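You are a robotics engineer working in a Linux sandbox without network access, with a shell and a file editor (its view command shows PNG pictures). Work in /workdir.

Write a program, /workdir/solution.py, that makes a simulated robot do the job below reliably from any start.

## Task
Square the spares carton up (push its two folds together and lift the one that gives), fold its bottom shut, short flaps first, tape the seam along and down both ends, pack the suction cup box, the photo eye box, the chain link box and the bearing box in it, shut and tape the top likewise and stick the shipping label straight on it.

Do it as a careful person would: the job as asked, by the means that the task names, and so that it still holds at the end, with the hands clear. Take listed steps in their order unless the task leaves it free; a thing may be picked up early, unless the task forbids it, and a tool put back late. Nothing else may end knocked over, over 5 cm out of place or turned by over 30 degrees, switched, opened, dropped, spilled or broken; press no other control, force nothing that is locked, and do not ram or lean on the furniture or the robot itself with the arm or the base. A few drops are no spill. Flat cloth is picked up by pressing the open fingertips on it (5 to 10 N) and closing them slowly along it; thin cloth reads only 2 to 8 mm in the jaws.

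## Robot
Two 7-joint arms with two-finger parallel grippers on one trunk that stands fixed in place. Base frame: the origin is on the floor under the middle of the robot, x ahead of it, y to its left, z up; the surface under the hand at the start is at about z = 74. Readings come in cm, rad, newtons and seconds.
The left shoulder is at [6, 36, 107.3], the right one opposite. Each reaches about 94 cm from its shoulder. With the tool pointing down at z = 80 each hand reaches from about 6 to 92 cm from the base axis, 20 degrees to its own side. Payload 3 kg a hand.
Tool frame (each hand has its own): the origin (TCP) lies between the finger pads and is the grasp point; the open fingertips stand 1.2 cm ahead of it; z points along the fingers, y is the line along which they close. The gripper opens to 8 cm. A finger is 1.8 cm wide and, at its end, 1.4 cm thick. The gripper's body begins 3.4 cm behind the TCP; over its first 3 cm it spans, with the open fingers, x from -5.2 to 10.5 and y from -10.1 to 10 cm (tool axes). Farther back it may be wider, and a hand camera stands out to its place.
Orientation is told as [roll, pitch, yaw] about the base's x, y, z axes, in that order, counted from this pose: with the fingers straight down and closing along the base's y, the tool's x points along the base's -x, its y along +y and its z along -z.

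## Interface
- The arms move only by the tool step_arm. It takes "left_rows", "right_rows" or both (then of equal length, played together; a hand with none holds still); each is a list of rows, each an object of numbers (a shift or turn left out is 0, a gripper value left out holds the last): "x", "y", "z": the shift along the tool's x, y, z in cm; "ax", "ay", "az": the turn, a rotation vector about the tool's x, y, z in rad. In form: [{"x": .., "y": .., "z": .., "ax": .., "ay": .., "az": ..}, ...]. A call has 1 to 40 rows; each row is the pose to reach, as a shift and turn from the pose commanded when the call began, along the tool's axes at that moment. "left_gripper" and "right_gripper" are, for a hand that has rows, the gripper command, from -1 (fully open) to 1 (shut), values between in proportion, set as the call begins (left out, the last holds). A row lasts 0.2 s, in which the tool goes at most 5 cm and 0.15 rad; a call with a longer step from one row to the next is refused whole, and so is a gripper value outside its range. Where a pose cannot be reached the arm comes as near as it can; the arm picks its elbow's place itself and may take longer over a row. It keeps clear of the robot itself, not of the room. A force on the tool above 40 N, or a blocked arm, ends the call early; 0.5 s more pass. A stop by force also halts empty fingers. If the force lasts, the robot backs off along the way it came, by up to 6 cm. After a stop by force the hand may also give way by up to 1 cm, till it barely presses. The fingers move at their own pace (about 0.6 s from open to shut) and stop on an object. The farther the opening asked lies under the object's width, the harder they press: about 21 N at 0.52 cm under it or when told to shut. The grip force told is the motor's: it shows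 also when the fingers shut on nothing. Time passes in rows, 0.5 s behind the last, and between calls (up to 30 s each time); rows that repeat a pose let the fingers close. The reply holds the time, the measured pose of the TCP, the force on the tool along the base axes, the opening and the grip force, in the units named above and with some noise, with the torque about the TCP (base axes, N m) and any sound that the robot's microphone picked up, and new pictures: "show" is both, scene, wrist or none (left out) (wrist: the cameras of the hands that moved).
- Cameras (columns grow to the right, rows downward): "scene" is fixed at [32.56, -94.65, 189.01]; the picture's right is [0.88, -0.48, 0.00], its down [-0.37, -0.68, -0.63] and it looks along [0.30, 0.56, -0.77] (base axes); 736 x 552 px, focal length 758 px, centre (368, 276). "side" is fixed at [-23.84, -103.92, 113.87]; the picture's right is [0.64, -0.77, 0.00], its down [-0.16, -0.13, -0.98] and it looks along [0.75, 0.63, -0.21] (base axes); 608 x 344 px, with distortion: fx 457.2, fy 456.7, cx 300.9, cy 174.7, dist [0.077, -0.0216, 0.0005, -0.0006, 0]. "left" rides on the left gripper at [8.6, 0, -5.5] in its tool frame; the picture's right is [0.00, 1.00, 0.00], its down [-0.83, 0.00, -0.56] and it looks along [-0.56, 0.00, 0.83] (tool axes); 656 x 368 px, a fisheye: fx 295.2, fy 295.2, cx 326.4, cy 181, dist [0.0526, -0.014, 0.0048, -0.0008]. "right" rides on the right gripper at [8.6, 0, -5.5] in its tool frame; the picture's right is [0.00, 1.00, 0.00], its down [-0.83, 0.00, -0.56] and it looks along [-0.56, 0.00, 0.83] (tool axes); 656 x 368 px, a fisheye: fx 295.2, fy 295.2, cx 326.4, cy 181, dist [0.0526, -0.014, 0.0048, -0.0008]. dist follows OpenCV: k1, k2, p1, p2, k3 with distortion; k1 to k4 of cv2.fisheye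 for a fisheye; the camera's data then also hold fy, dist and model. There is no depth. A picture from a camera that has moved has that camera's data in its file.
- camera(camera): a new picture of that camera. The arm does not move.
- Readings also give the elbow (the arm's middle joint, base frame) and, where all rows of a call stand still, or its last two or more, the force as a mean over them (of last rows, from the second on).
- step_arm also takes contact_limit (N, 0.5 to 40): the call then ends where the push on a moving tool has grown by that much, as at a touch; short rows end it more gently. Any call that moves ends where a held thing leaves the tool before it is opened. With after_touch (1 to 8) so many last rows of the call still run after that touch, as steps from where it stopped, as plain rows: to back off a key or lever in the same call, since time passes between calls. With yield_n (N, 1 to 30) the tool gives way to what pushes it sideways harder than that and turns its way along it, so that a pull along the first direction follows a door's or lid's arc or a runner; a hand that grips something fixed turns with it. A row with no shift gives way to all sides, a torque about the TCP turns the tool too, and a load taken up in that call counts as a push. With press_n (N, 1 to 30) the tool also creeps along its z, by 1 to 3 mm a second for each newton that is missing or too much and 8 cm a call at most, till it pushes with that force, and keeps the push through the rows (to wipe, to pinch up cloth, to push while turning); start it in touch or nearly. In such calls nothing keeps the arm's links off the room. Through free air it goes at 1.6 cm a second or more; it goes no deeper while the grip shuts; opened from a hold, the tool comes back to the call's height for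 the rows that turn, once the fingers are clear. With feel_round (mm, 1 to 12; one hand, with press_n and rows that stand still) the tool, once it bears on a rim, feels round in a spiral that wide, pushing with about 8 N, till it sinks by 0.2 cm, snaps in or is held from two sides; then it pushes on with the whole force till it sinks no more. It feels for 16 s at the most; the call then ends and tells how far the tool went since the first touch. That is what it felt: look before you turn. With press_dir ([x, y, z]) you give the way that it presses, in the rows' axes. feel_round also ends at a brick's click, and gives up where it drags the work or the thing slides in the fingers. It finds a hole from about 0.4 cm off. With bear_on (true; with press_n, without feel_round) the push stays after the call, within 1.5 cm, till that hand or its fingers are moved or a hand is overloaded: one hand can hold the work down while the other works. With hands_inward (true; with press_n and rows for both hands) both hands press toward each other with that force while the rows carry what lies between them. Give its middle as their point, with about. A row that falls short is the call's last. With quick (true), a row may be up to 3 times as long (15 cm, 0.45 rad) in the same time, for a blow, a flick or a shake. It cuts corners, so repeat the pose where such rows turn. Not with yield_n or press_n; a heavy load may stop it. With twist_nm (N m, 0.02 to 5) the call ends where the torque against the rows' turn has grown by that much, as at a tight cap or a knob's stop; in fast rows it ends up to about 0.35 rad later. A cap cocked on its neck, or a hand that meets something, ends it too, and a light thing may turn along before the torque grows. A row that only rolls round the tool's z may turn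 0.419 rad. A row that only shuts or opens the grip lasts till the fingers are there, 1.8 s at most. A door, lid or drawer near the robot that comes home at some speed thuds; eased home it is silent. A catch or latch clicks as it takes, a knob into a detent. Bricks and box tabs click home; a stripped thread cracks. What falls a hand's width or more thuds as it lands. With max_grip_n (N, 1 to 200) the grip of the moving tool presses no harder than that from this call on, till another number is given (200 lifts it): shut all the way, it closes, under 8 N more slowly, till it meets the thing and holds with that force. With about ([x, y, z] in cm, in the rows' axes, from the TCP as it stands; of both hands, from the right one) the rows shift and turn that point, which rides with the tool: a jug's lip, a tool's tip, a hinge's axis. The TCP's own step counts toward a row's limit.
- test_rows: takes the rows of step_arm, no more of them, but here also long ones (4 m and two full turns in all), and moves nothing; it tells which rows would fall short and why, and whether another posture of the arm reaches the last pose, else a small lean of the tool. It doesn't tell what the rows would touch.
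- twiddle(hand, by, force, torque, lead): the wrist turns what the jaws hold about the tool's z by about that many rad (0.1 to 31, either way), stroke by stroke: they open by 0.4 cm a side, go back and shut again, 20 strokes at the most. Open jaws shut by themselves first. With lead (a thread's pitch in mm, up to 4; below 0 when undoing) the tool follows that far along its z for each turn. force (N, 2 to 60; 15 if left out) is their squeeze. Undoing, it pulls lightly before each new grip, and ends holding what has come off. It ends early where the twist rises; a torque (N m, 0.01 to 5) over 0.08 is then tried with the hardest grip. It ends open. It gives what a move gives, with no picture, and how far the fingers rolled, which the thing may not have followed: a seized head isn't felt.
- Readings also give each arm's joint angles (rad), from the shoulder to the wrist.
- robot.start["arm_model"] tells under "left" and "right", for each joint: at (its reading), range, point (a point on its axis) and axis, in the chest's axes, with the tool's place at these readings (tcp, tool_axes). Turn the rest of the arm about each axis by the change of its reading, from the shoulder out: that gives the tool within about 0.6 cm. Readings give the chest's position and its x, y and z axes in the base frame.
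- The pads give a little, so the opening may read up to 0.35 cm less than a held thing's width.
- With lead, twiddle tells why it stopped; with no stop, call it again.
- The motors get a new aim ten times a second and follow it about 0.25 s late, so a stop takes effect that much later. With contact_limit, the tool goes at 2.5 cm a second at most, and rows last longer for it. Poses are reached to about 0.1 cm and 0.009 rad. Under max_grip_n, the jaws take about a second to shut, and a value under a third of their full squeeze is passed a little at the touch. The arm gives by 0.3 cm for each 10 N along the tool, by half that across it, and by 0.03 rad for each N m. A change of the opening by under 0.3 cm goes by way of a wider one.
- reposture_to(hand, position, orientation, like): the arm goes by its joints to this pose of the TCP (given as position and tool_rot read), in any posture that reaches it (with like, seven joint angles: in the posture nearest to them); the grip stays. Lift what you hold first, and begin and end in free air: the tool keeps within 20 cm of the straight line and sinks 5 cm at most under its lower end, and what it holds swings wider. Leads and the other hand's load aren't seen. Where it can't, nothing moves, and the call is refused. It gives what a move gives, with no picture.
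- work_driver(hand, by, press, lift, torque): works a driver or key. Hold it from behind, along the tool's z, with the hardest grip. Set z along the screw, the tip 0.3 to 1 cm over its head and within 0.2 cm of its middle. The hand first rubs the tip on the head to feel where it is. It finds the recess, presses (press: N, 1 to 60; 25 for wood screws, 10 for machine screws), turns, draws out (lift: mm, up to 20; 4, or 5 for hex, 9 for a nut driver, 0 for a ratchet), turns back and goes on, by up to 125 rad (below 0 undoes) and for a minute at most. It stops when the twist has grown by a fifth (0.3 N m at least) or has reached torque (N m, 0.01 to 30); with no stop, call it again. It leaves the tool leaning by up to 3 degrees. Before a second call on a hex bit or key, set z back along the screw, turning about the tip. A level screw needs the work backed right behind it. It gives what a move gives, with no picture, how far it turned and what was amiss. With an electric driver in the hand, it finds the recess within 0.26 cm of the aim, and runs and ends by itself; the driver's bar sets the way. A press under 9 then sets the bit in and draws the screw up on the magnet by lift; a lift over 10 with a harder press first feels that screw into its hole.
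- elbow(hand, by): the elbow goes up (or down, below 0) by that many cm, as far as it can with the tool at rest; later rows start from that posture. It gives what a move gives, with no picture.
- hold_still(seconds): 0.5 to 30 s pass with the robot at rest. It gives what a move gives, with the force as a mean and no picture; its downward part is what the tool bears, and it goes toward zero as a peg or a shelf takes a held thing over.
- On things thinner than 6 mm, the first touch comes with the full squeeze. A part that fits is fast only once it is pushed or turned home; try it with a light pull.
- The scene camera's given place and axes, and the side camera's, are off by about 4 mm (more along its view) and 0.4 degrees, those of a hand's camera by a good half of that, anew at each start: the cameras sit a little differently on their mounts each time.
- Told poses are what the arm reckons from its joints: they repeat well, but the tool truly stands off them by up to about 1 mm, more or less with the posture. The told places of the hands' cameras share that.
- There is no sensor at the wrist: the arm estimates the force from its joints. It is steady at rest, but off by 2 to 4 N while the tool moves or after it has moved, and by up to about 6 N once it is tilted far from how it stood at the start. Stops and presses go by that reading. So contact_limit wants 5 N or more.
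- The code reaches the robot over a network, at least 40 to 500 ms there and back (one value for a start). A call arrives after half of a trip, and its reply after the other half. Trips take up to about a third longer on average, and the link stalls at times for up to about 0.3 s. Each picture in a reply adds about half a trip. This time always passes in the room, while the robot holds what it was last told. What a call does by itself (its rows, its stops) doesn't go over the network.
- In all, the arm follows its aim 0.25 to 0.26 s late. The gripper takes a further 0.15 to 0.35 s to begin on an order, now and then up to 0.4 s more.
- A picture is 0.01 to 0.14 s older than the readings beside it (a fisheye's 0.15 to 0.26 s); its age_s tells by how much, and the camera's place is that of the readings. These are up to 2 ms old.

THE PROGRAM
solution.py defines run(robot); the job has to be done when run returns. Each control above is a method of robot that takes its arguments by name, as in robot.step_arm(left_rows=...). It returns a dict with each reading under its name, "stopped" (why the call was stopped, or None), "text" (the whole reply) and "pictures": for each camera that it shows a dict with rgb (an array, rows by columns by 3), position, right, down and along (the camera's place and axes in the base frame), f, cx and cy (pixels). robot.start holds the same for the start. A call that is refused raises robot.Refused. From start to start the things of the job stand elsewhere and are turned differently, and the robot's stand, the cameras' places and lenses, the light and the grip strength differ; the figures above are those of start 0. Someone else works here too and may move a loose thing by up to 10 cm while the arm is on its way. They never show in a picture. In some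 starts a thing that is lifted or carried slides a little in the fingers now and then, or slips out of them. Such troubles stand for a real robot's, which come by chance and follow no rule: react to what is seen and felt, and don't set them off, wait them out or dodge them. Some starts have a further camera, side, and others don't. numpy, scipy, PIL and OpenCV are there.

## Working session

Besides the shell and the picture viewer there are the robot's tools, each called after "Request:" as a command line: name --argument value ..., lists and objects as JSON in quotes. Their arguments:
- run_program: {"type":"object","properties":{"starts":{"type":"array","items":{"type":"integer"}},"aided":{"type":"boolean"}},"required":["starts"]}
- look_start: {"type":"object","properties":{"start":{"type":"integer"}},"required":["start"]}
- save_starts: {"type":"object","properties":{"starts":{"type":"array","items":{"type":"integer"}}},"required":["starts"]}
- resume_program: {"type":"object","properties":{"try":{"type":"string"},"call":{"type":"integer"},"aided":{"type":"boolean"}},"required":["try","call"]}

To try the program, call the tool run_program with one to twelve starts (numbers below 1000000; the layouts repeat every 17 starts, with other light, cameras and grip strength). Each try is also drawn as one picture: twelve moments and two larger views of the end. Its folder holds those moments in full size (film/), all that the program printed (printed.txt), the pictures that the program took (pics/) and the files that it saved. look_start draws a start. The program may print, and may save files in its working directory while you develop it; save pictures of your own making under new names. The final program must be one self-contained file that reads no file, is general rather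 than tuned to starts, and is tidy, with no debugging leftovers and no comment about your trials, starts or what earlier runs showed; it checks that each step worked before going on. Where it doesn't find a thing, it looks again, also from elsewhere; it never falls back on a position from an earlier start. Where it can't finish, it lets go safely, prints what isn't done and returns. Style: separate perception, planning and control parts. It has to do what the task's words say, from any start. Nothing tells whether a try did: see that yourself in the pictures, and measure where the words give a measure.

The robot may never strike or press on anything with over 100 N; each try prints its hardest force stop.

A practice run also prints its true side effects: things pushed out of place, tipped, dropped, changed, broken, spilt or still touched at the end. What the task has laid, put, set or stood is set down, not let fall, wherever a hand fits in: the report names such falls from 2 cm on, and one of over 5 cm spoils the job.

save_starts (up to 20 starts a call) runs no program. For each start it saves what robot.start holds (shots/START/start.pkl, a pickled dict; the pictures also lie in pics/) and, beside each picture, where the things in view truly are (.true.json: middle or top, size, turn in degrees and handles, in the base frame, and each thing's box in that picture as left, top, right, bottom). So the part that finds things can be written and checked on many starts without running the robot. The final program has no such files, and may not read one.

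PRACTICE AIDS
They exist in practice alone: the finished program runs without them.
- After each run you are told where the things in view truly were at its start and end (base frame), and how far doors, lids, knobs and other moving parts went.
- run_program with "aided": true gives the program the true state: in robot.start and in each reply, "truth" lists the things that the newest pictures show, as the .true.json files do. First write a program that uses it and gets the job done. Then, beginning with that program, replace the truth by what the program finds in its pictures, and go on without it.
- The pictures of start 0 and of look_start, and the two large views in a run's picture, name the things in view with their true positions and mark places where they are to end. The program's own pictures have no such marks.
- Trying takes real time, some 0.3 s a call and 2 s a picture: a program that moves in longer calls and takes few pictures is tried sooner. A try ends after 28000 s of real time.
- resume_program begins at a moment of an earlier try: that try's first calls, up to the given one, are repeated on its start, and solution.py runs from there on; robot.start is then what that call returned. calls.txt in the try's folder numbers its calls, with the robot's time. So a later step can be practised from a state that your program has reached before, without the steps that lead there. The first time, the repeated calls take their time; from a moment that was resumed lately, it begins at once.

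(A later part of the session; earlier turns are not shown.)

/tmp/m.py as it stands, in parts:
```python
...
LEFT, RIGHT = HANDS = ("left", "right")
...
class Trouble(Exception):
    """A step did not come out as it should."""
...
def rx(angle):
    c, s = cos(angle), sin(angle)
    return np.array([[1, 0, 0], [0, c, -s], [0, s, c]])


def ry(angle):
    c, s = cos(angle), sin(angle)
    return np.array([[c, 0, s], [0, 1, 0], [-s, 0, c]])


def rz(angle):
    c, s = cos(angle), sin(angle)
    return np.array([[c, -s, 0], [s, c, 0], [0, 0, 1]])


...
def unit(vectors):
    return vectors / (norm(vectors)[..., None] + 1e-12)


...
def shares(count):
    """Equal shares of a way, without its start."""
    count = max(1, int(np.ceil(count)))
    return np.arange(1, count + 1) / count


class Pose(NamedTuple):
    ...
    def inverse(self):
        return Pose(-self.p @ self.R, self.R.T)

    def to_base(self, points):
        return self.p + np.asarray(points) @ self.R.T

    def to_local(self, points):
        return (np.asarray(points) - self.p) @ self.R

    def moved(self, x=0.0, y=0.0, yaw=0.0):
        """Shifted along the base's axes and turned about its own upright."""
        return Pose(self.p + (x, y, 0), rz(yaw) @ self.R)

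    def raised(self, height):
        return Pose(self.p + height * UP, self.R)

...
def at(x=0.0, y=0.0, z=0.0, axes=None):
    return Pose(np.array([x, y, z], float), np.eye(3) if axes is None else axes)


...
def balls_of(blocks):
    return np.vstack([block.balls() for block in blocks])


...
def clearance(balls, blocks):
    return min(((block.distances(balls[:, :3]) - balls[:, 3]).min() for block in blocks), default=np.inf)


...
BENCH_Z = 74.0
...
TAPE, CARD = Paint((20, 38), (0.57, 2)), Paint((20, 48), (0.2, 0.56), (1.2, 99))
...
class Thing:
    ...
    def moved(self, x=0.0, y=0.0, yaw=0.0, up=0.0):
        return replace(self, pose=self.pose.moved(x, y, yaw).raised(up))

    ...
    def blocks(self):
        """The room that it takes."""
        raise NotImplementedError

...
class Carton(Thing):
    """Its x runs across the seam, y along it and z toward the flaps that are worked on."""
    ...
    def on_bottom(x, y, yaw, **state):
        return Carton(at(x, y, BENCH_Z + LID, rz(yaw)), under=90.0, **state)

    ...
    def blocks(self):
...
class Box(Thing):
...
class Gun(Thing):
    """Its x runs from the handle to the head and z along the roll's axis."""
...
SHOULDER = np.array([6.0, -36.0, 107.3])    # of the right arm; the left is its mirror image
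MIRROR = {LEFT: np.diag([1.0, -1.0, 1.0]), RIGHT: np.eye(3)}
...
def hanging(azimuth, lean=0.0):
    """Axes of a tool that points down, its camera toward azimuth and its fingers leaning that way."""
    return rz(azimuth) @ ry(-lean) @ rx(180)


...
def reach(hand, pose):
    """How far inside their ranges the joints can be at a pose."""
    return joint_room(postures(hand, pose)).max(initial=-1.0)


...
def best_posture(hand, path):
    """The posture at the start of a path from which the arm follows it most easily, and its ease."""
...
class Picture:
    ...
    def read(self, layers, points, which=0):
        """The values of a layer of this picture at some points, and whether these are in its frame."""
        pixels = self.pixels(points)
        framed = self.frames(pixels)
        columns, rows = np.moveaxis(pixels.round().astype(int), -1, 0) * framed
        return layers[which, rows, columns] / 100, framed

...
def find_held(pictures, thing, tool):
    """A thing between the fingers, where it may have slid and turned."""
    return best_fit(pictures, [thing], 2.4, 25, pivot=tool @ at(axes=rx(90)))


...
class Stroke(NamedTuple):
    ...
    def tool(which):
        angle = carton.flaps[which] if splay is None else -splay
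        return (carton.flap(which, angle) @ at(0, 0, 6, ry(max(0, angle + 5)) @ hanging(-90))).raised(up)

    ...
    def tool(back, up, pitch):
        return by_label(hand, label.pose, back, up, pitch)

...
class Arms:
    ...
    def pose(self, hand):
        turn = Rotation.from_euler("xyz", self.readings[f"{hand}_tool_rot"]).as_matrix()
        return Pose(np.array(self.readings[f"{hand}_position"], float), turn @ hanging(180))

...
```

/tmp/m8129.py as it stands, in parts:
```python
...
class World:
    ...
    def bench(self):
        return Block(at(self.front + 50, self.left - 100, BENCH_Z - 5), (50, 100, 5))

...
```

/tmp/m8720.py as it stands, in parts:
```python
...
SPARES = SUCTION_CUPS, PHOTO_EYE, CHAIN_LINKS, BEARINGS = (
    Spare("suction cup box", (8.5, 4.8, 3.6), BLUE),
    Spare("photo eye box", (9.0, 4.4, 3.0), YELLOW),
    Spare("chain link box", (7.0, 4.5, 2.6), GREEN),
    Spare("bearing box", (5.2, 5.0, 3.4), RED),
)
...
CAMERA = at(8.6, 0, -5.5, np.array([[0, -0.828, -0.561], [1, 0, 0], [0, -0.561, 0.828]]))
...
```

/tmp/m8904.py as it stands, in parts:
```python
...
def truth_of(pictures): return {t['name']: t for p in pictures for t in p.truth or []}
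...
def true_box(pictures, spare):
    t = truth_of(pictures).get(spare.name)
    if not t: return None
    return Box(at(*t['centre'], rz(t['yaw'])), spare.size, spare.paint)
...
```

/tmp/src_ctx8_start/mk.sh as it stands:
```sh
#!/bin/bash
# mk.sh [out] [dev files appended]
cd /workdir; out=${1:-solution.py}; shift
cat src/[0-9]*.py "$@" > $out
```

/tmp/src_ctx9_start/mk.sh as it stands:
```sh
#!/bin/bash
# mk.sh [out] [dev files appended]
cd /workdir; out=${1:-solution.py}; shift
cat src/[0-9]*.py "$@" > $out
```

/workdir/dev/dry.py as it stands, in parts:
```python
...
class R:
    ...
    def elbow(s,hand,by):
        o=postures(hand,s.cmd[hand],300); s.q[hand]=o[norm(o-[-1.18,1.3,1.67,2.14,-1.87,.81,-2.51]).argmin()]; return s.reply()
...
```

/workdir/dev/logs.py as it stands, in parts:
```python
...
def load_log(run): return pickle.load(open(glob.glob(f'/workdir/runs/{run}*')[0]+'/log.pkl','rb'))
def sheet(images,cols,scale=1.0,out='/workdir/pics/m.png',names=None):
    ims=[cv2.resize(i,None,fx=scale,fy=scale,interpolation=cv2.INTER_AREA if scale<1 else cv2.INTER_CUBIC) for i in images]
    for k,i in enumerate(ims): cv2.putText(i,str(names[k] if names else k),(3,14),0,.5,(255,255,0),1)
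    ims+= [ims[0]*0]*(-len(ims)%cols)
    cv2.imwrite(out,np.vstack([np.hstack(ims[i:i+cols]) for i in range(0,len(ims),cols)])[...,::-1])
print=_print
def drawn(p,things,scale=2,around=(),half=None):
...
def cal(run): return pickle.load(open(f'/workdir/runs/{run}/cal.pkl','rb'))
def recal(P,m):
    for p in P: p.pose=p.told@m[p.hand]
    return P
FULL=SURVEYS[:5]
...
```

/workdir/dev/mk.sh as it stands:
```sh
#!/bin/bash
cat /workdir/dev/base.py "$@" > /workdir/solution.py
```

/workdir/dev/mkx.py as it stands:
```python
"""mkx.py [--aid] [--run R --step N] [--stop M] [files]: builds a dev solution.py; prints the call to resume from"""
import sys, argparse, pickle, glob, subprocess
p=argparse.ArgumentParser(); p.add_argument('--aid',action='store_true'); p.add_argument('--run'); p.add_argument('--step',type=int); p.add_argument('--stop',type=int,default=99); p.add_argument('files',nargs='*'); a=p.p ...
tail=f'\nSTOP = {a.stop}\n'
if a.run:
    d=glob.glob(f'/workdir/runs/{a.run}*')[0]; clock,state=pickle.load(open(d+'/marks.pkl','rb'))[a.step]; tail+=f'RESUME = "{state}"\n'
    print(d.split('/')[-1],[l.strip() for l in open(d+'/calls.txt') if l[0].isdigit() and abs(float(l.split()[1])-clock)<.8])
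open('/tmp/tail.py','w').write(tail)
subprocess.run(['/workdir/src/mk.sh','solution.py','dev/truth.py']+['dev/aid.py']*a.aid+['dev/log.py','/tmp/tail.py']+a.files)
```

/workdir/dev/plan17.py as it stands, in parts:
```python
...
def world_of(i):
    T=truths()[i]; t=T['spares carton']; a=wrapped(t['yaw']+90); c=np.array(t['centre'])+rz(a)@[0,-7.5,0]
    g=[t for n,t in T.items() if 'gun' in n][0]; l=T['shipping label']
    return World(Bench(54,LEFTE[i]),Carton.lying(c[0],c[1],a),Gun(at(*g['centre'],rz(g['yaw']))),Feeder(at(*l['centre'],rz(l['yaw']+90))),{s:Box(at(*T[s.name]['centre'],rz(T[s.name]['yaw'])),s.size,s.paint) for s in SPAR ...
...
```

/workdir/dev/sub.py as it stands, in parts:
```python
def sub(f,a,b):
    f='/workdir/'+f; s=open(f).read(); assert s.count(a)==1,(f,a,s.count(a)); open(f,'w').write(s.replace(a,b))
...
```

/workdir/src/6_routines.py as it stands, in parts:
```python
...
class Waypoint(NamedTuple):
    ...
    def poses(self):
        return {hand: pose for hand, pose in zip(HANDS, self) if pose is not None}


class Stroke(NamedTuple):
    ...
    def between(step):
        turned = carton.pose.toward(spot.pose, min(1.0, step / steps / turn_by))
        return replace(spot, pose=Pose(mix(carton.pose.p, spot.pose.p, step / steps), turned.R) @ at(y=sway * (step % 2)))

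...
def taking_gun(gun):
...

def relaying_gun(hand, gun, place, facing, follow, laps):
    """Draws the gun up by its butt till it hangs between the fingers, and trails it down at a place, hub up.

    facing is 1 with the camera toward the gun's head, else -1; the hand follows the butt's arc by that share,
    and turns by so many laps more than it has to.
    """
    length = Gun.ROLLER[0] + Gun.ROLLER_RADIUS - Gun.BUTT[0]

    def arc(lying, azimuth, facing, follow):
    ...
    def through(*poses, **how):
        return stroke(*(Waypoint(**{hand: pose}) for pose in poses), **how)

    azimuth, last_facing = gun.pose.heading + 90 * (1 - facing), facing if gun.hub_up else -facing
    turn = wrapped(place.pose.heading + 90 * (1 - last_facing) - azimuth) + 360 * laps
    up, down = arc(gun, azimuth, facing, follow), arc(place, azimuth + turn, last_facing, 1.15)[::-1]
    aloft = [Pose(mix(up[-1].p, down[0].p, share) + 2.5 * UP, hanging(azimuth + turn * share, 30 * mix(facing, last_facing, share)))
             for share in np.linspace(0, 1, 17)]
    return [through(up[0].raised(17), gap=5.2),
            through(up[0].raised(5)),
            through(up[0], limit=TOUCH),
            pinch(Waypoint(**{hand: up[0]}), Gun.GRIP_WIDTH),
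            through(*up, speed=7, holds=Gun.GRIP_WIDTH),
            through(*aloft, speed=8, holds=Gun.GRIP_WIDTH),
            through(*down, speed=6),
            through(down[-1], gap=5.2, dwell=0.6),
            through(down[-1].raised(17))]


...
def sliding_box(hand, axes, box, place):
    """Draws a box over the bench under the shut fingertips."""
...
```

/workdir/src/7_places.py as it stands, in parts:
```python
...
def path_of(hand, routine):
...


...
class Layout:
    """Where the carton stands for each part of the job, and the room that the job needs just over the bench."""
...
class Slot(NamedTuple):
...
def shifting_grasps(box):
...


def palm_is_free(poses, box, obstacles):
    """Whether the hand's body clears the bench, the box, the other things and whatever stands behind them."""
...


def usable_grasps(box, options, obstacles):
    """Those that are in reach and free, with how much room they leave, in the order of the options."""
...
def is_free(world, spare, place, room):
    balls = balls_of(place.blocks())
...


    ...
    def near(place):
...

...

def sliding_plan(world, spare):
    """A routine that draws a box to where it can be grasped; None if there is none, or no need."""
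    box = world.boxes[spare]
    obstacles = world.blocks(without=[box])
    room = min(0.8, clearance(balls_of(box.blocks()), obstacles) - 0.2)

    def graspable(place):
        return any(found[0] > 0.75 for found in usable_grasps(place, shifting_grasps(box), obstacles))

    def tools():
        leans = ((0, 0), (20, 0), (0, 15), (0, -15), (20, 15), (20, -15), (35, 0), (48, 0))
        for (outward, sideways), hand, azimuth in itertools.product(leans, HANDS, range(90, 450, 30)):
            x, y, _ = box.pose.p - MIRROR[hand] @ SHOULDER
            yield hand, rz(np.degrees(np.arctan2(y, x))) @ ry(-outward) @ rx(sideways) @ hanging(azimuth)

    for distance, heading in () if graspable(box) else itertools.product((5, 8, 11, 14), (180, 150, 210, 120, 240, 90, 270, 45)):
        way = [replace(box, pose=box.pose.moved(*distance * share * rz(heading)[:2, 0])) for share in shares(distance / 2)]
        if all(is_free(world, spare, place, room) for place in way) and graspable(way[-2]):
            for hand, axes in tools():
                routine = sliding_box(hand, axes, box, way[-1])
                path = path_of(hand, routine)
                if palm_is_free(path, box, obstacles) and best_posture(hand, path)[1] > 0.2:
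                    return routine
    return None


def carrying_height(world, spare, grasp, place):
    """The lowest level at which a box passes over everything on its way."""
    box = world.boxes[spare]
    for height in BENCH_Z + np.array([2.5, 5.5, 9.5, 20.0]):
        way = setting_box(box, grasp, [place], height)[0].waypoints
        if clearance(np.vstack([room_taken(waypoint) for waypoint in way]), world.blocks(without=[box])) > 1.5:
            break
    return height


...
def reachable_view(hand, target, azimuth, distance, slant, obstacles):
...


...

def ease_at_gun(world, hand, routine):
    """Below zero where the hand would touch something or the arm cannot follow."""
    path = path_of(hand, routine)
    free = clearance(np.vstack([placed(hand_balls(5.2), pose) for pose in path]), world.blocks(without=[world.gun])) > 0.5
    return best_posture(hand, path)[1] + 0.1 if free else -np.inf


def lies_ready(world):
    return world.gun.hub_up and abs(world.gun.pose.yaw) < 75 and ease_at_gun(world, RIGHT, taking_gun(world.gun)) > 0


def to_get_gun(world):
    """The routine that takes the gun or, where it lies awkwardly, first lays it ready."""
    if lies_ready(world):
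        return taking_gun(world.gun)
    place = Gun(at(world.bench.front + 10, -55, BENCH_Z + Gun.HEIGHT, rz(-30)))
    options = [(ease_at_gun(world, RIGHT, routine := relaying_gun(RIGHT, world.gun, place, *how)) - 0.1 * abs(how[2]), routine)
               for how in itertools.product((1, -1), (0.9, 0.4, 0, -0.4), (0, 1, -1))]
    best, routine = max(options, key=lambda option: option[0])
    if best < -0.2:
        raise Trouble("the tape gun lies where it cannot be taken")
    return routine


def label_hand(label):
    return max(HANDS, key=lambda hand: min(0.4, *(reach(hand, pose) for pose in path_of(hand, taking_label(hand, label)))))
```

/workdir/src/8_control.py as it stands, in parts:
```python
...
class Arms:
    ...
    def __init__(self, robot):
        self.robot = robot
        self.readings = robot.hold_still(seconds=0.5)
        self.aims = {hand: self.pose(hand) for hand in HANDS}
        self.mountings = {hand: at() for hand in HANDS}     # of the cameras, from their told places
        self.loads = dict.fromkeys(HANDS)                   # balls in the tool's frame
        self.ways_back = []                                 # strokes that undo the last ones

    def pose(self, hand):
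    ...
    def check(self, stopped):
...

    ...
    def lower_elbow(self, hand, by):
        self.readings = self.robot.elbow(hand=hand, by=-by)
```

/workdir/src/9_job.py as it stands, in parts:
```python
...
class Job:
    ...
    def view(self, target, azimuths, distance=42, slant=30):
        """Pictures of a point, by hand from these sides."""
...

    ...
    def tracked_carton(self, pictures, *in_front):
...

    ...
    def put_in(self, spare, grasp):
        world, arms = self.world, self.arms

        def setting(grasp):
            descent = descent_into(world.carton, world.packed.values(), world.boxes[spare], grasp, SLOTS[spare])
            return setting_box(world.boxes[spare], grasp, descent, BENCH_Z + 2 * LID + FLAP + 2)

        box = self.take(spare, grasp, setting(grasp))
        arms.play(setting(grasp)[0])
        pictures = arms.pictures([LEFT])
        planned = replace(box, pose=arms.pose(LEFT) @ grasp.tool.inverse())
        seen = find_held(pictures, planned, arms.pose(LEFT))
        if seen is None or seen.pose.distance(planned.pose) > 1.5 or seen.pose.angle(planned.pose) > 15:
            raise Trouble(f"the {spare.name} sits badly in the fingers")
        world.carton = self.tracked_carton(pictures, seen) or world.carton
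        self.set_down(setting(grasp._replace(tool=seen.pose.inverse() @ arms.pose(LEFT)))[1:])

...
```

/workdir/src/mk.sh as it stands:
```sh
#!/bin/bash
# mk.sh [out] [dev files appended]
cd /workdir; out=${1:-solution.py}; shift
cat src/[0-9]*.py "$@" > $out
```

```bash
cd /workdir && cat > /tmp/t.py <<'E'
exec(open('/workdir/dev/logs.py').read())
ims=[];out=[]
for r in FULL[:4]:
    m,w=cal(r); L=load_log(r)
    for i,(s,n,a,k,o) in enumerate(L):
        if n=='track_carton' and 6<=s<=9 and L[i+1][1]!='find_packed':
            P=recal(a[0],m); sp=SPARES[s-6]; t=true_box(P,sp); tool=P[0].told@CAMERA.inverse()
            if t.pose.p[2]<90: continue
            out.append((r,P,t,tool)); print(r,s,tool.to_local(t.pose.p),truth_of(P)[sp.name].keys() if not ims else '',truth_of(P)[sp.name].get('size'))
            if r in FULL[2:4]: ims.append(drawn(P[0],[t,find_held(P,t,tool)],1)[:,100:-100].copy())
pickle.dump(out,open('/workdir/runs/heldbox.pkl','wb'))
sheet(ims,4)
E
OMP_NUM_THREADS=1 python3 /tmp/t.py
```

```text
048_start11 6 [-3.43  0.02  1.35] dict_keys(['name', 'centre', 'size', 'yaw', 'tilt', 'foot_top_z']) [8.5, 4.8, 3.6]
048_start11 7 [-3.01 -0.09  1.12] dict_keys(['name', 'centre', 'size', 'yaw', 'tilt', 'foot_top_z']) [9.0, 4.4, 3.0]
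048_start11 8 [0.27 0.05 1.39] dict_keys(['name', 'centre', 'size', 'yaw', 'tilt', 'foot_top_z']) [7.0, 4.5, 2.6]
048_start11 9 [-0.01 -0.05  1.67] dict_keys(['name', 'centre', 'size', 'yaw', 'tilt', 'foot_top_z']) [5.2, 5.0, 3.4]
049_start7 6 [-3.38 -0.06  1.09] dict_keys(['name', 'centre', 'size', 'yaw', 'tilt', 'foot_top_z']) [8.5, 4.8, 3.6]
049_start7 7 [-2.78 -0.01  1.15] dict_keys(['name', 'centre', 'size', 'yaw', 'tilt', 'foot_top_z']) [9.0, 4.4, 3.0]
049_start7 8 [0.53 0.01 1.51] dict_keys(['name', 'centre', 'size', 'yaw', 'tilt', 'foot_top_z']) [7.0, 4.5, 2.6]
049_start7 9 [ 0.33 -0.    1.71] dict_keys(['name', 'centre', 'size', 'yaw', 'tilt', 'foot_top_z']) [5.2, 5.0, 3.4]
049_start14 6 [-3.33  0.03  1.16] dict_keys(['name', 'centre', 'size', 'yaw', 'tilt', 'foot_top_z']) [8.5, 4.8, 3.6]
049_start14 7 [-2.77 -0.    1.32]  [9.0, 4.4, 3.0]
049_start14 8 [ 0.39 -0.02  1.44]  [7.0, 4.5, 2.6]
049_start14 9 [0.33 0.05 1.69]  [5.2, 5.0, 3.4]
049_start2 6 [-3.52  0.02  1.21]  [8.5, 4.8, 3.6]
049_start2 7 [-2.89  0.07  1.11]  [9.0, 4.4, 3.0]
049_start2 8 [0.17 0.06 1.55]  [7.0, 4.5, 2.6]
049_start2 9 [0.08 0.06 1.66]  [5.2, 5.0, 3.4]
```

View /workdir/pics/m.png

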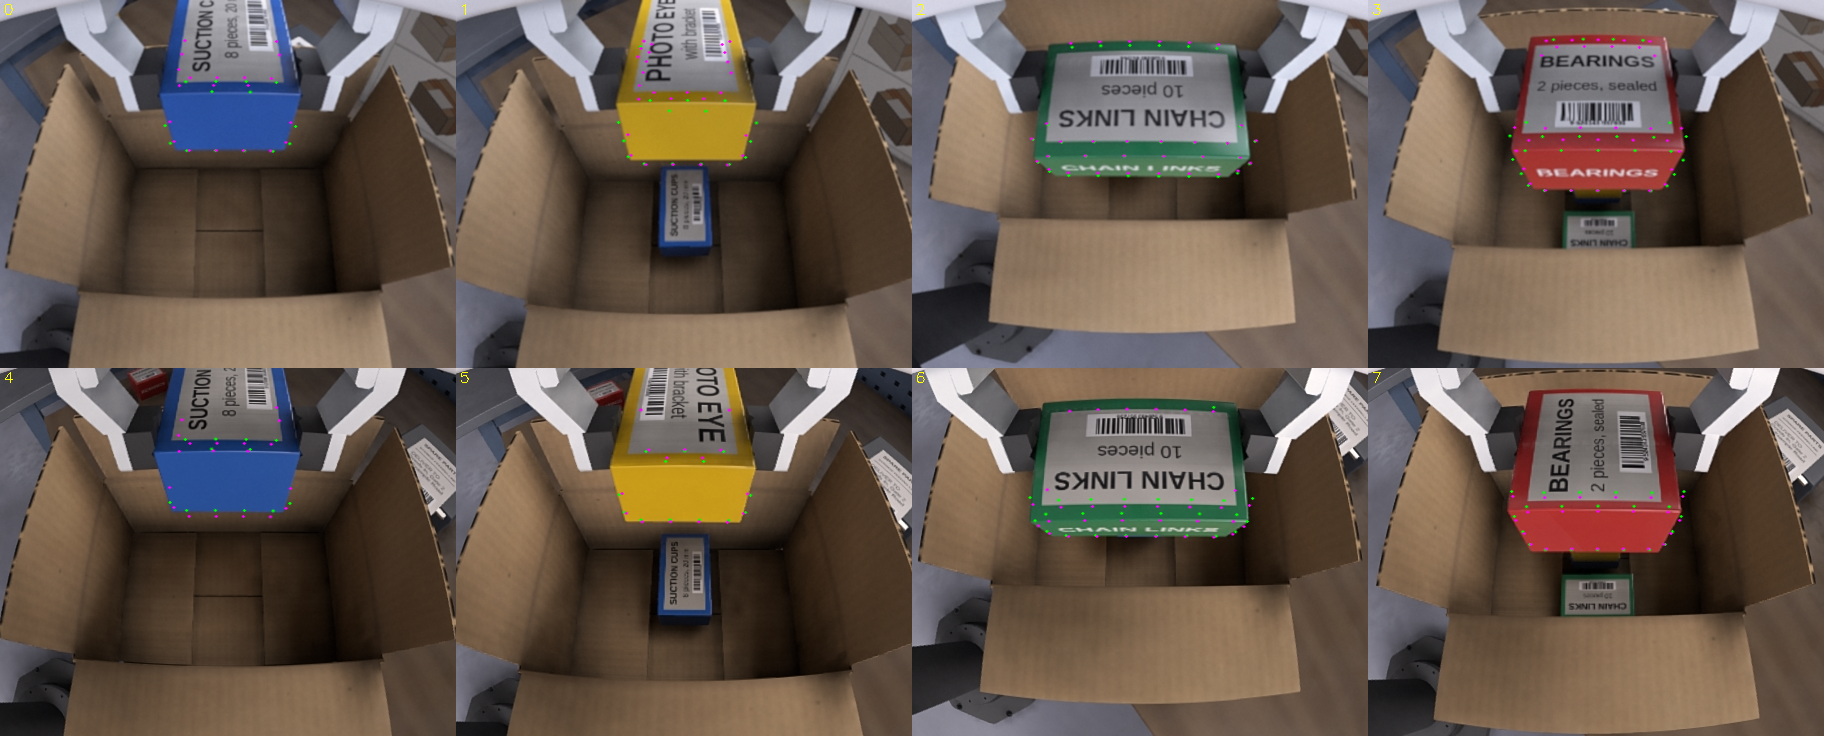

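```bash
cd /workdir && cat > /tmp/e.py <<'E'
exec(open('/workdir/dev/sub.py').read())
f='src/7_places.py'
between(f,'def sliding_plan(','def carrying_height(','''def way_to_slide(box, place, obstacles):
    """A routine that draws a box to a place, or None."""
    leans = ((0, 0), (20, 0), (0, 15), (0, -15), (20, 15), (20, -15), (35, 0), (48, 0))
    for (outward, sideways), hand, azimuth in itertools.product(leans, HANDS, range(90, 450, 30)):
        x, y, _ = box.pose.p - MIRROR[hand] @ SHOULDER
        routine = sliding_box(hand, rz(np.degrees(np.arctan2(y, x))) @ ry(-outward) @ rx(sideways) @ hanging(azimuth), box, place)
        path = path_of(hand, routine)
        if palm_is_free(path, box, obstacles) and best_posture(hand, path)[1] > 0.2:
            return routine
    return None


def sliding_plan(world, spare):
    """A routine that draws a box to where it can be grasped; None if there is none, or no need."""
    box = world.boxes[spare]
    obstacles = world.blocks(without=[box])
    room = min(0.8, clearance(balls_of(box.blocks()), obstacles) - 0.2)

    def graspable(place):
        return any(found[0] > 0.75 for found in usable_grasps(place, shifting_grasps(box), obstacles))

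    for distance, heading in () if graspable(box) else itertools.product((5, 8, 11, 14), (180, 150, 210, 120, 240, 90, 270, 45)):
        way = [box.moved(*distance * share * rz(heading)[:2, 0]) for share in shares(distance / 2)]
        if all(is_free(world, spare, place, room) for place in way) and graspable(way[-2]):
            if routine := way_to_slide(box, way[-1], obstacles):
                return routine
    return None


''')
between(f,'def to_get_gun(','def label_hand(','''def to_get_gun(world):
    """The routine that takes the gun or, where it lies awkwardly, first lays it ready or draws it near."""
    gun, place = world.gun, Gun(at(world.bench.front + 10, -55, BENCH_Z + Gun.HEIGHT, rz(-30)))
    if lies_ready(world):
        return taking_gun(gun)
    options = [(ease_at_gun(world, routine := relaying_gun(gun, place, facing, follow, laps)) - 0.1 * abs(laps), routine)
               for facing, follow, laps in itertools.product((1, -1), (0.9, 0.4, 0, -0.4), (0, 1, -1))]
    best, routine = max(options, key=lambda option: option[0])
    if best < -0.1:
        roll = Box(at(*gun.pose.to_base(Gun.ROLL)), (7.0, 7.0, 2 * Gun.HEIGHT), TAPE)
        nearer = 9 * unit(place.pose.p - gun.pose.to_base(Gun.BUTT))
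        routine = way_to_slide(roll, roll.moved(*nearer[:2]), world.blocks(without=[gun]))
    if routine is None:
        raise Trouble("the tape gun lies where it cannot be taken")
    return routine


''')
sub(f,'def ease_at_gun(world, hand, routine):','def ease_at_gun(world, routine):')
sub(f,'''    path = path_of(hand, routine)
    free = ''','''    path = path_of(RIGHT, routine)
    free = ''')
sub(f,'return best_posture(hand, path)[1] + 0.1','return best_posture(RIGHT, path)[1] + 0.1')
sub(f,'ease_at_gun(world, RIGHT, taking','ease_at_gun(world, taking')
f='src/6_routines.py'
sub(f,'def relaying_gun(hand, gun,','def relaying_gun(gun,')
sub(f,'Waypoint(**{hand: pose}) for pose in poses','Waypoint(right=pose) for pose in poses')
sub(f,'Waypoint(**{hand: up[0]})','Waypoint(right=up[0])')
f='src/8_control.py'
sub(f,'''        self.ways_back = []
        self.check(self.readings["stopped"])''','''        if any(hand in step.waypoints[0].poses() for step in self.ways_back):
            self.ways_back = []
        self.check(self.readings["stopped"])''')
sub(f,'''        self.readings = self.robot.elbow(hand=hand, by=-by)''','''        self.readings, self.ways_back = self.robot.elbow(hand=hand, by=-by), []''')
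f='src/9_job.py'
sub(f,'''        pictures = arms.pictures([LEFT])
        planned = replace(box, pose=arms.pose(LEFT) @ grasp.tool.inverse())
        seen = find_held(pictures, planned, arms.pose(LEFT))
        if seen is None or seen.pose''','''        planned = replace(box, pose=arms.pose(LEFT) @ grasp.tool.inverse())
        pictures = self.view(planned.pose.raised(-4).p, {RIGHT: world.carton.pose.yaw - 110}, 32, 68)
        seen = find_held(pictures, planned, arms.pose(LEFT))
        if seen is None or seen.pose''')
sub(f,'self.tracked_carton(pictures, seen) or','self.tracked_carton(pictures + arms.pictures([LEFT]), seen) or')
E
python3 /tmp/e.py; cat > /tmp/t.py <<'E'
__name__='x'; exec(open('/workdir/dev/plan17.py').read())
w=world_of(16); L=Layout(w); w.carton=L.taping; w.boxes={}
rng=np.random.default_rng(0); print()
for k in range(40):
    w.gun=Gun(at(rng.uniform(62,86),rng.uniform(-75,-42),76.9,rz(rng.uniform(-180,180))@rx(180*(k%2)))); t=time.time()
    try: r=to_get_gun(w)
    except Trouble: print(f'({w.gun.pose.p[0]:.0f},{w.gun.pose.p[1]:.0f},{w.gun.pose.heading:.0f}){"UD"[k%2]}',f'{time.time()-t:.0f}s',end=' | ')
for c in (Carton.on_bottom(65,-7,57),Carton.on_bottom(62,-13,47)):
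    v=reachable_view(RIGHT,c.pose.p+(0,0,12),c.pose.yaw-110,32,68,c.blocks()); print((v@CAMERA).p-c.pose.p, reach(RIGHT,v))
E
(OMP_NUM_THREADS=1 python3 /tmp/t.py) & OMP_NUM_THREADS=1 python3 dev/dry.py 14 | tail -5; wait
```

```text
[  6.16871561 -29.02152521  23.98741099] 1.1963632178890073
[ 13.46984517 -26.43605963  23.98741099] 0.8571463079392398
    !! roll:2383 m0.07(rq7) err0.0 dq0.02 apart31.4 links11.9
    !! feel:54 m0.07(rq7) err0.0 dq0.01 apart29.5 links11.9
    !! roll:2383 m0.09(rq7) err0.0 dq0.01 apart29.6 links11.9
    !! roll:2383 m0.13(rq7) err0.0 dq0.15 apart9.7 links11.9
DONE clock 1150 calls 720 pics 100 real 41 cpu 41
```

```bash
cd /workdir && python3 dev/mkx.py && python3 -m pyflakes solution.py 2>/dev/null | head
```

```text
(no output)
```

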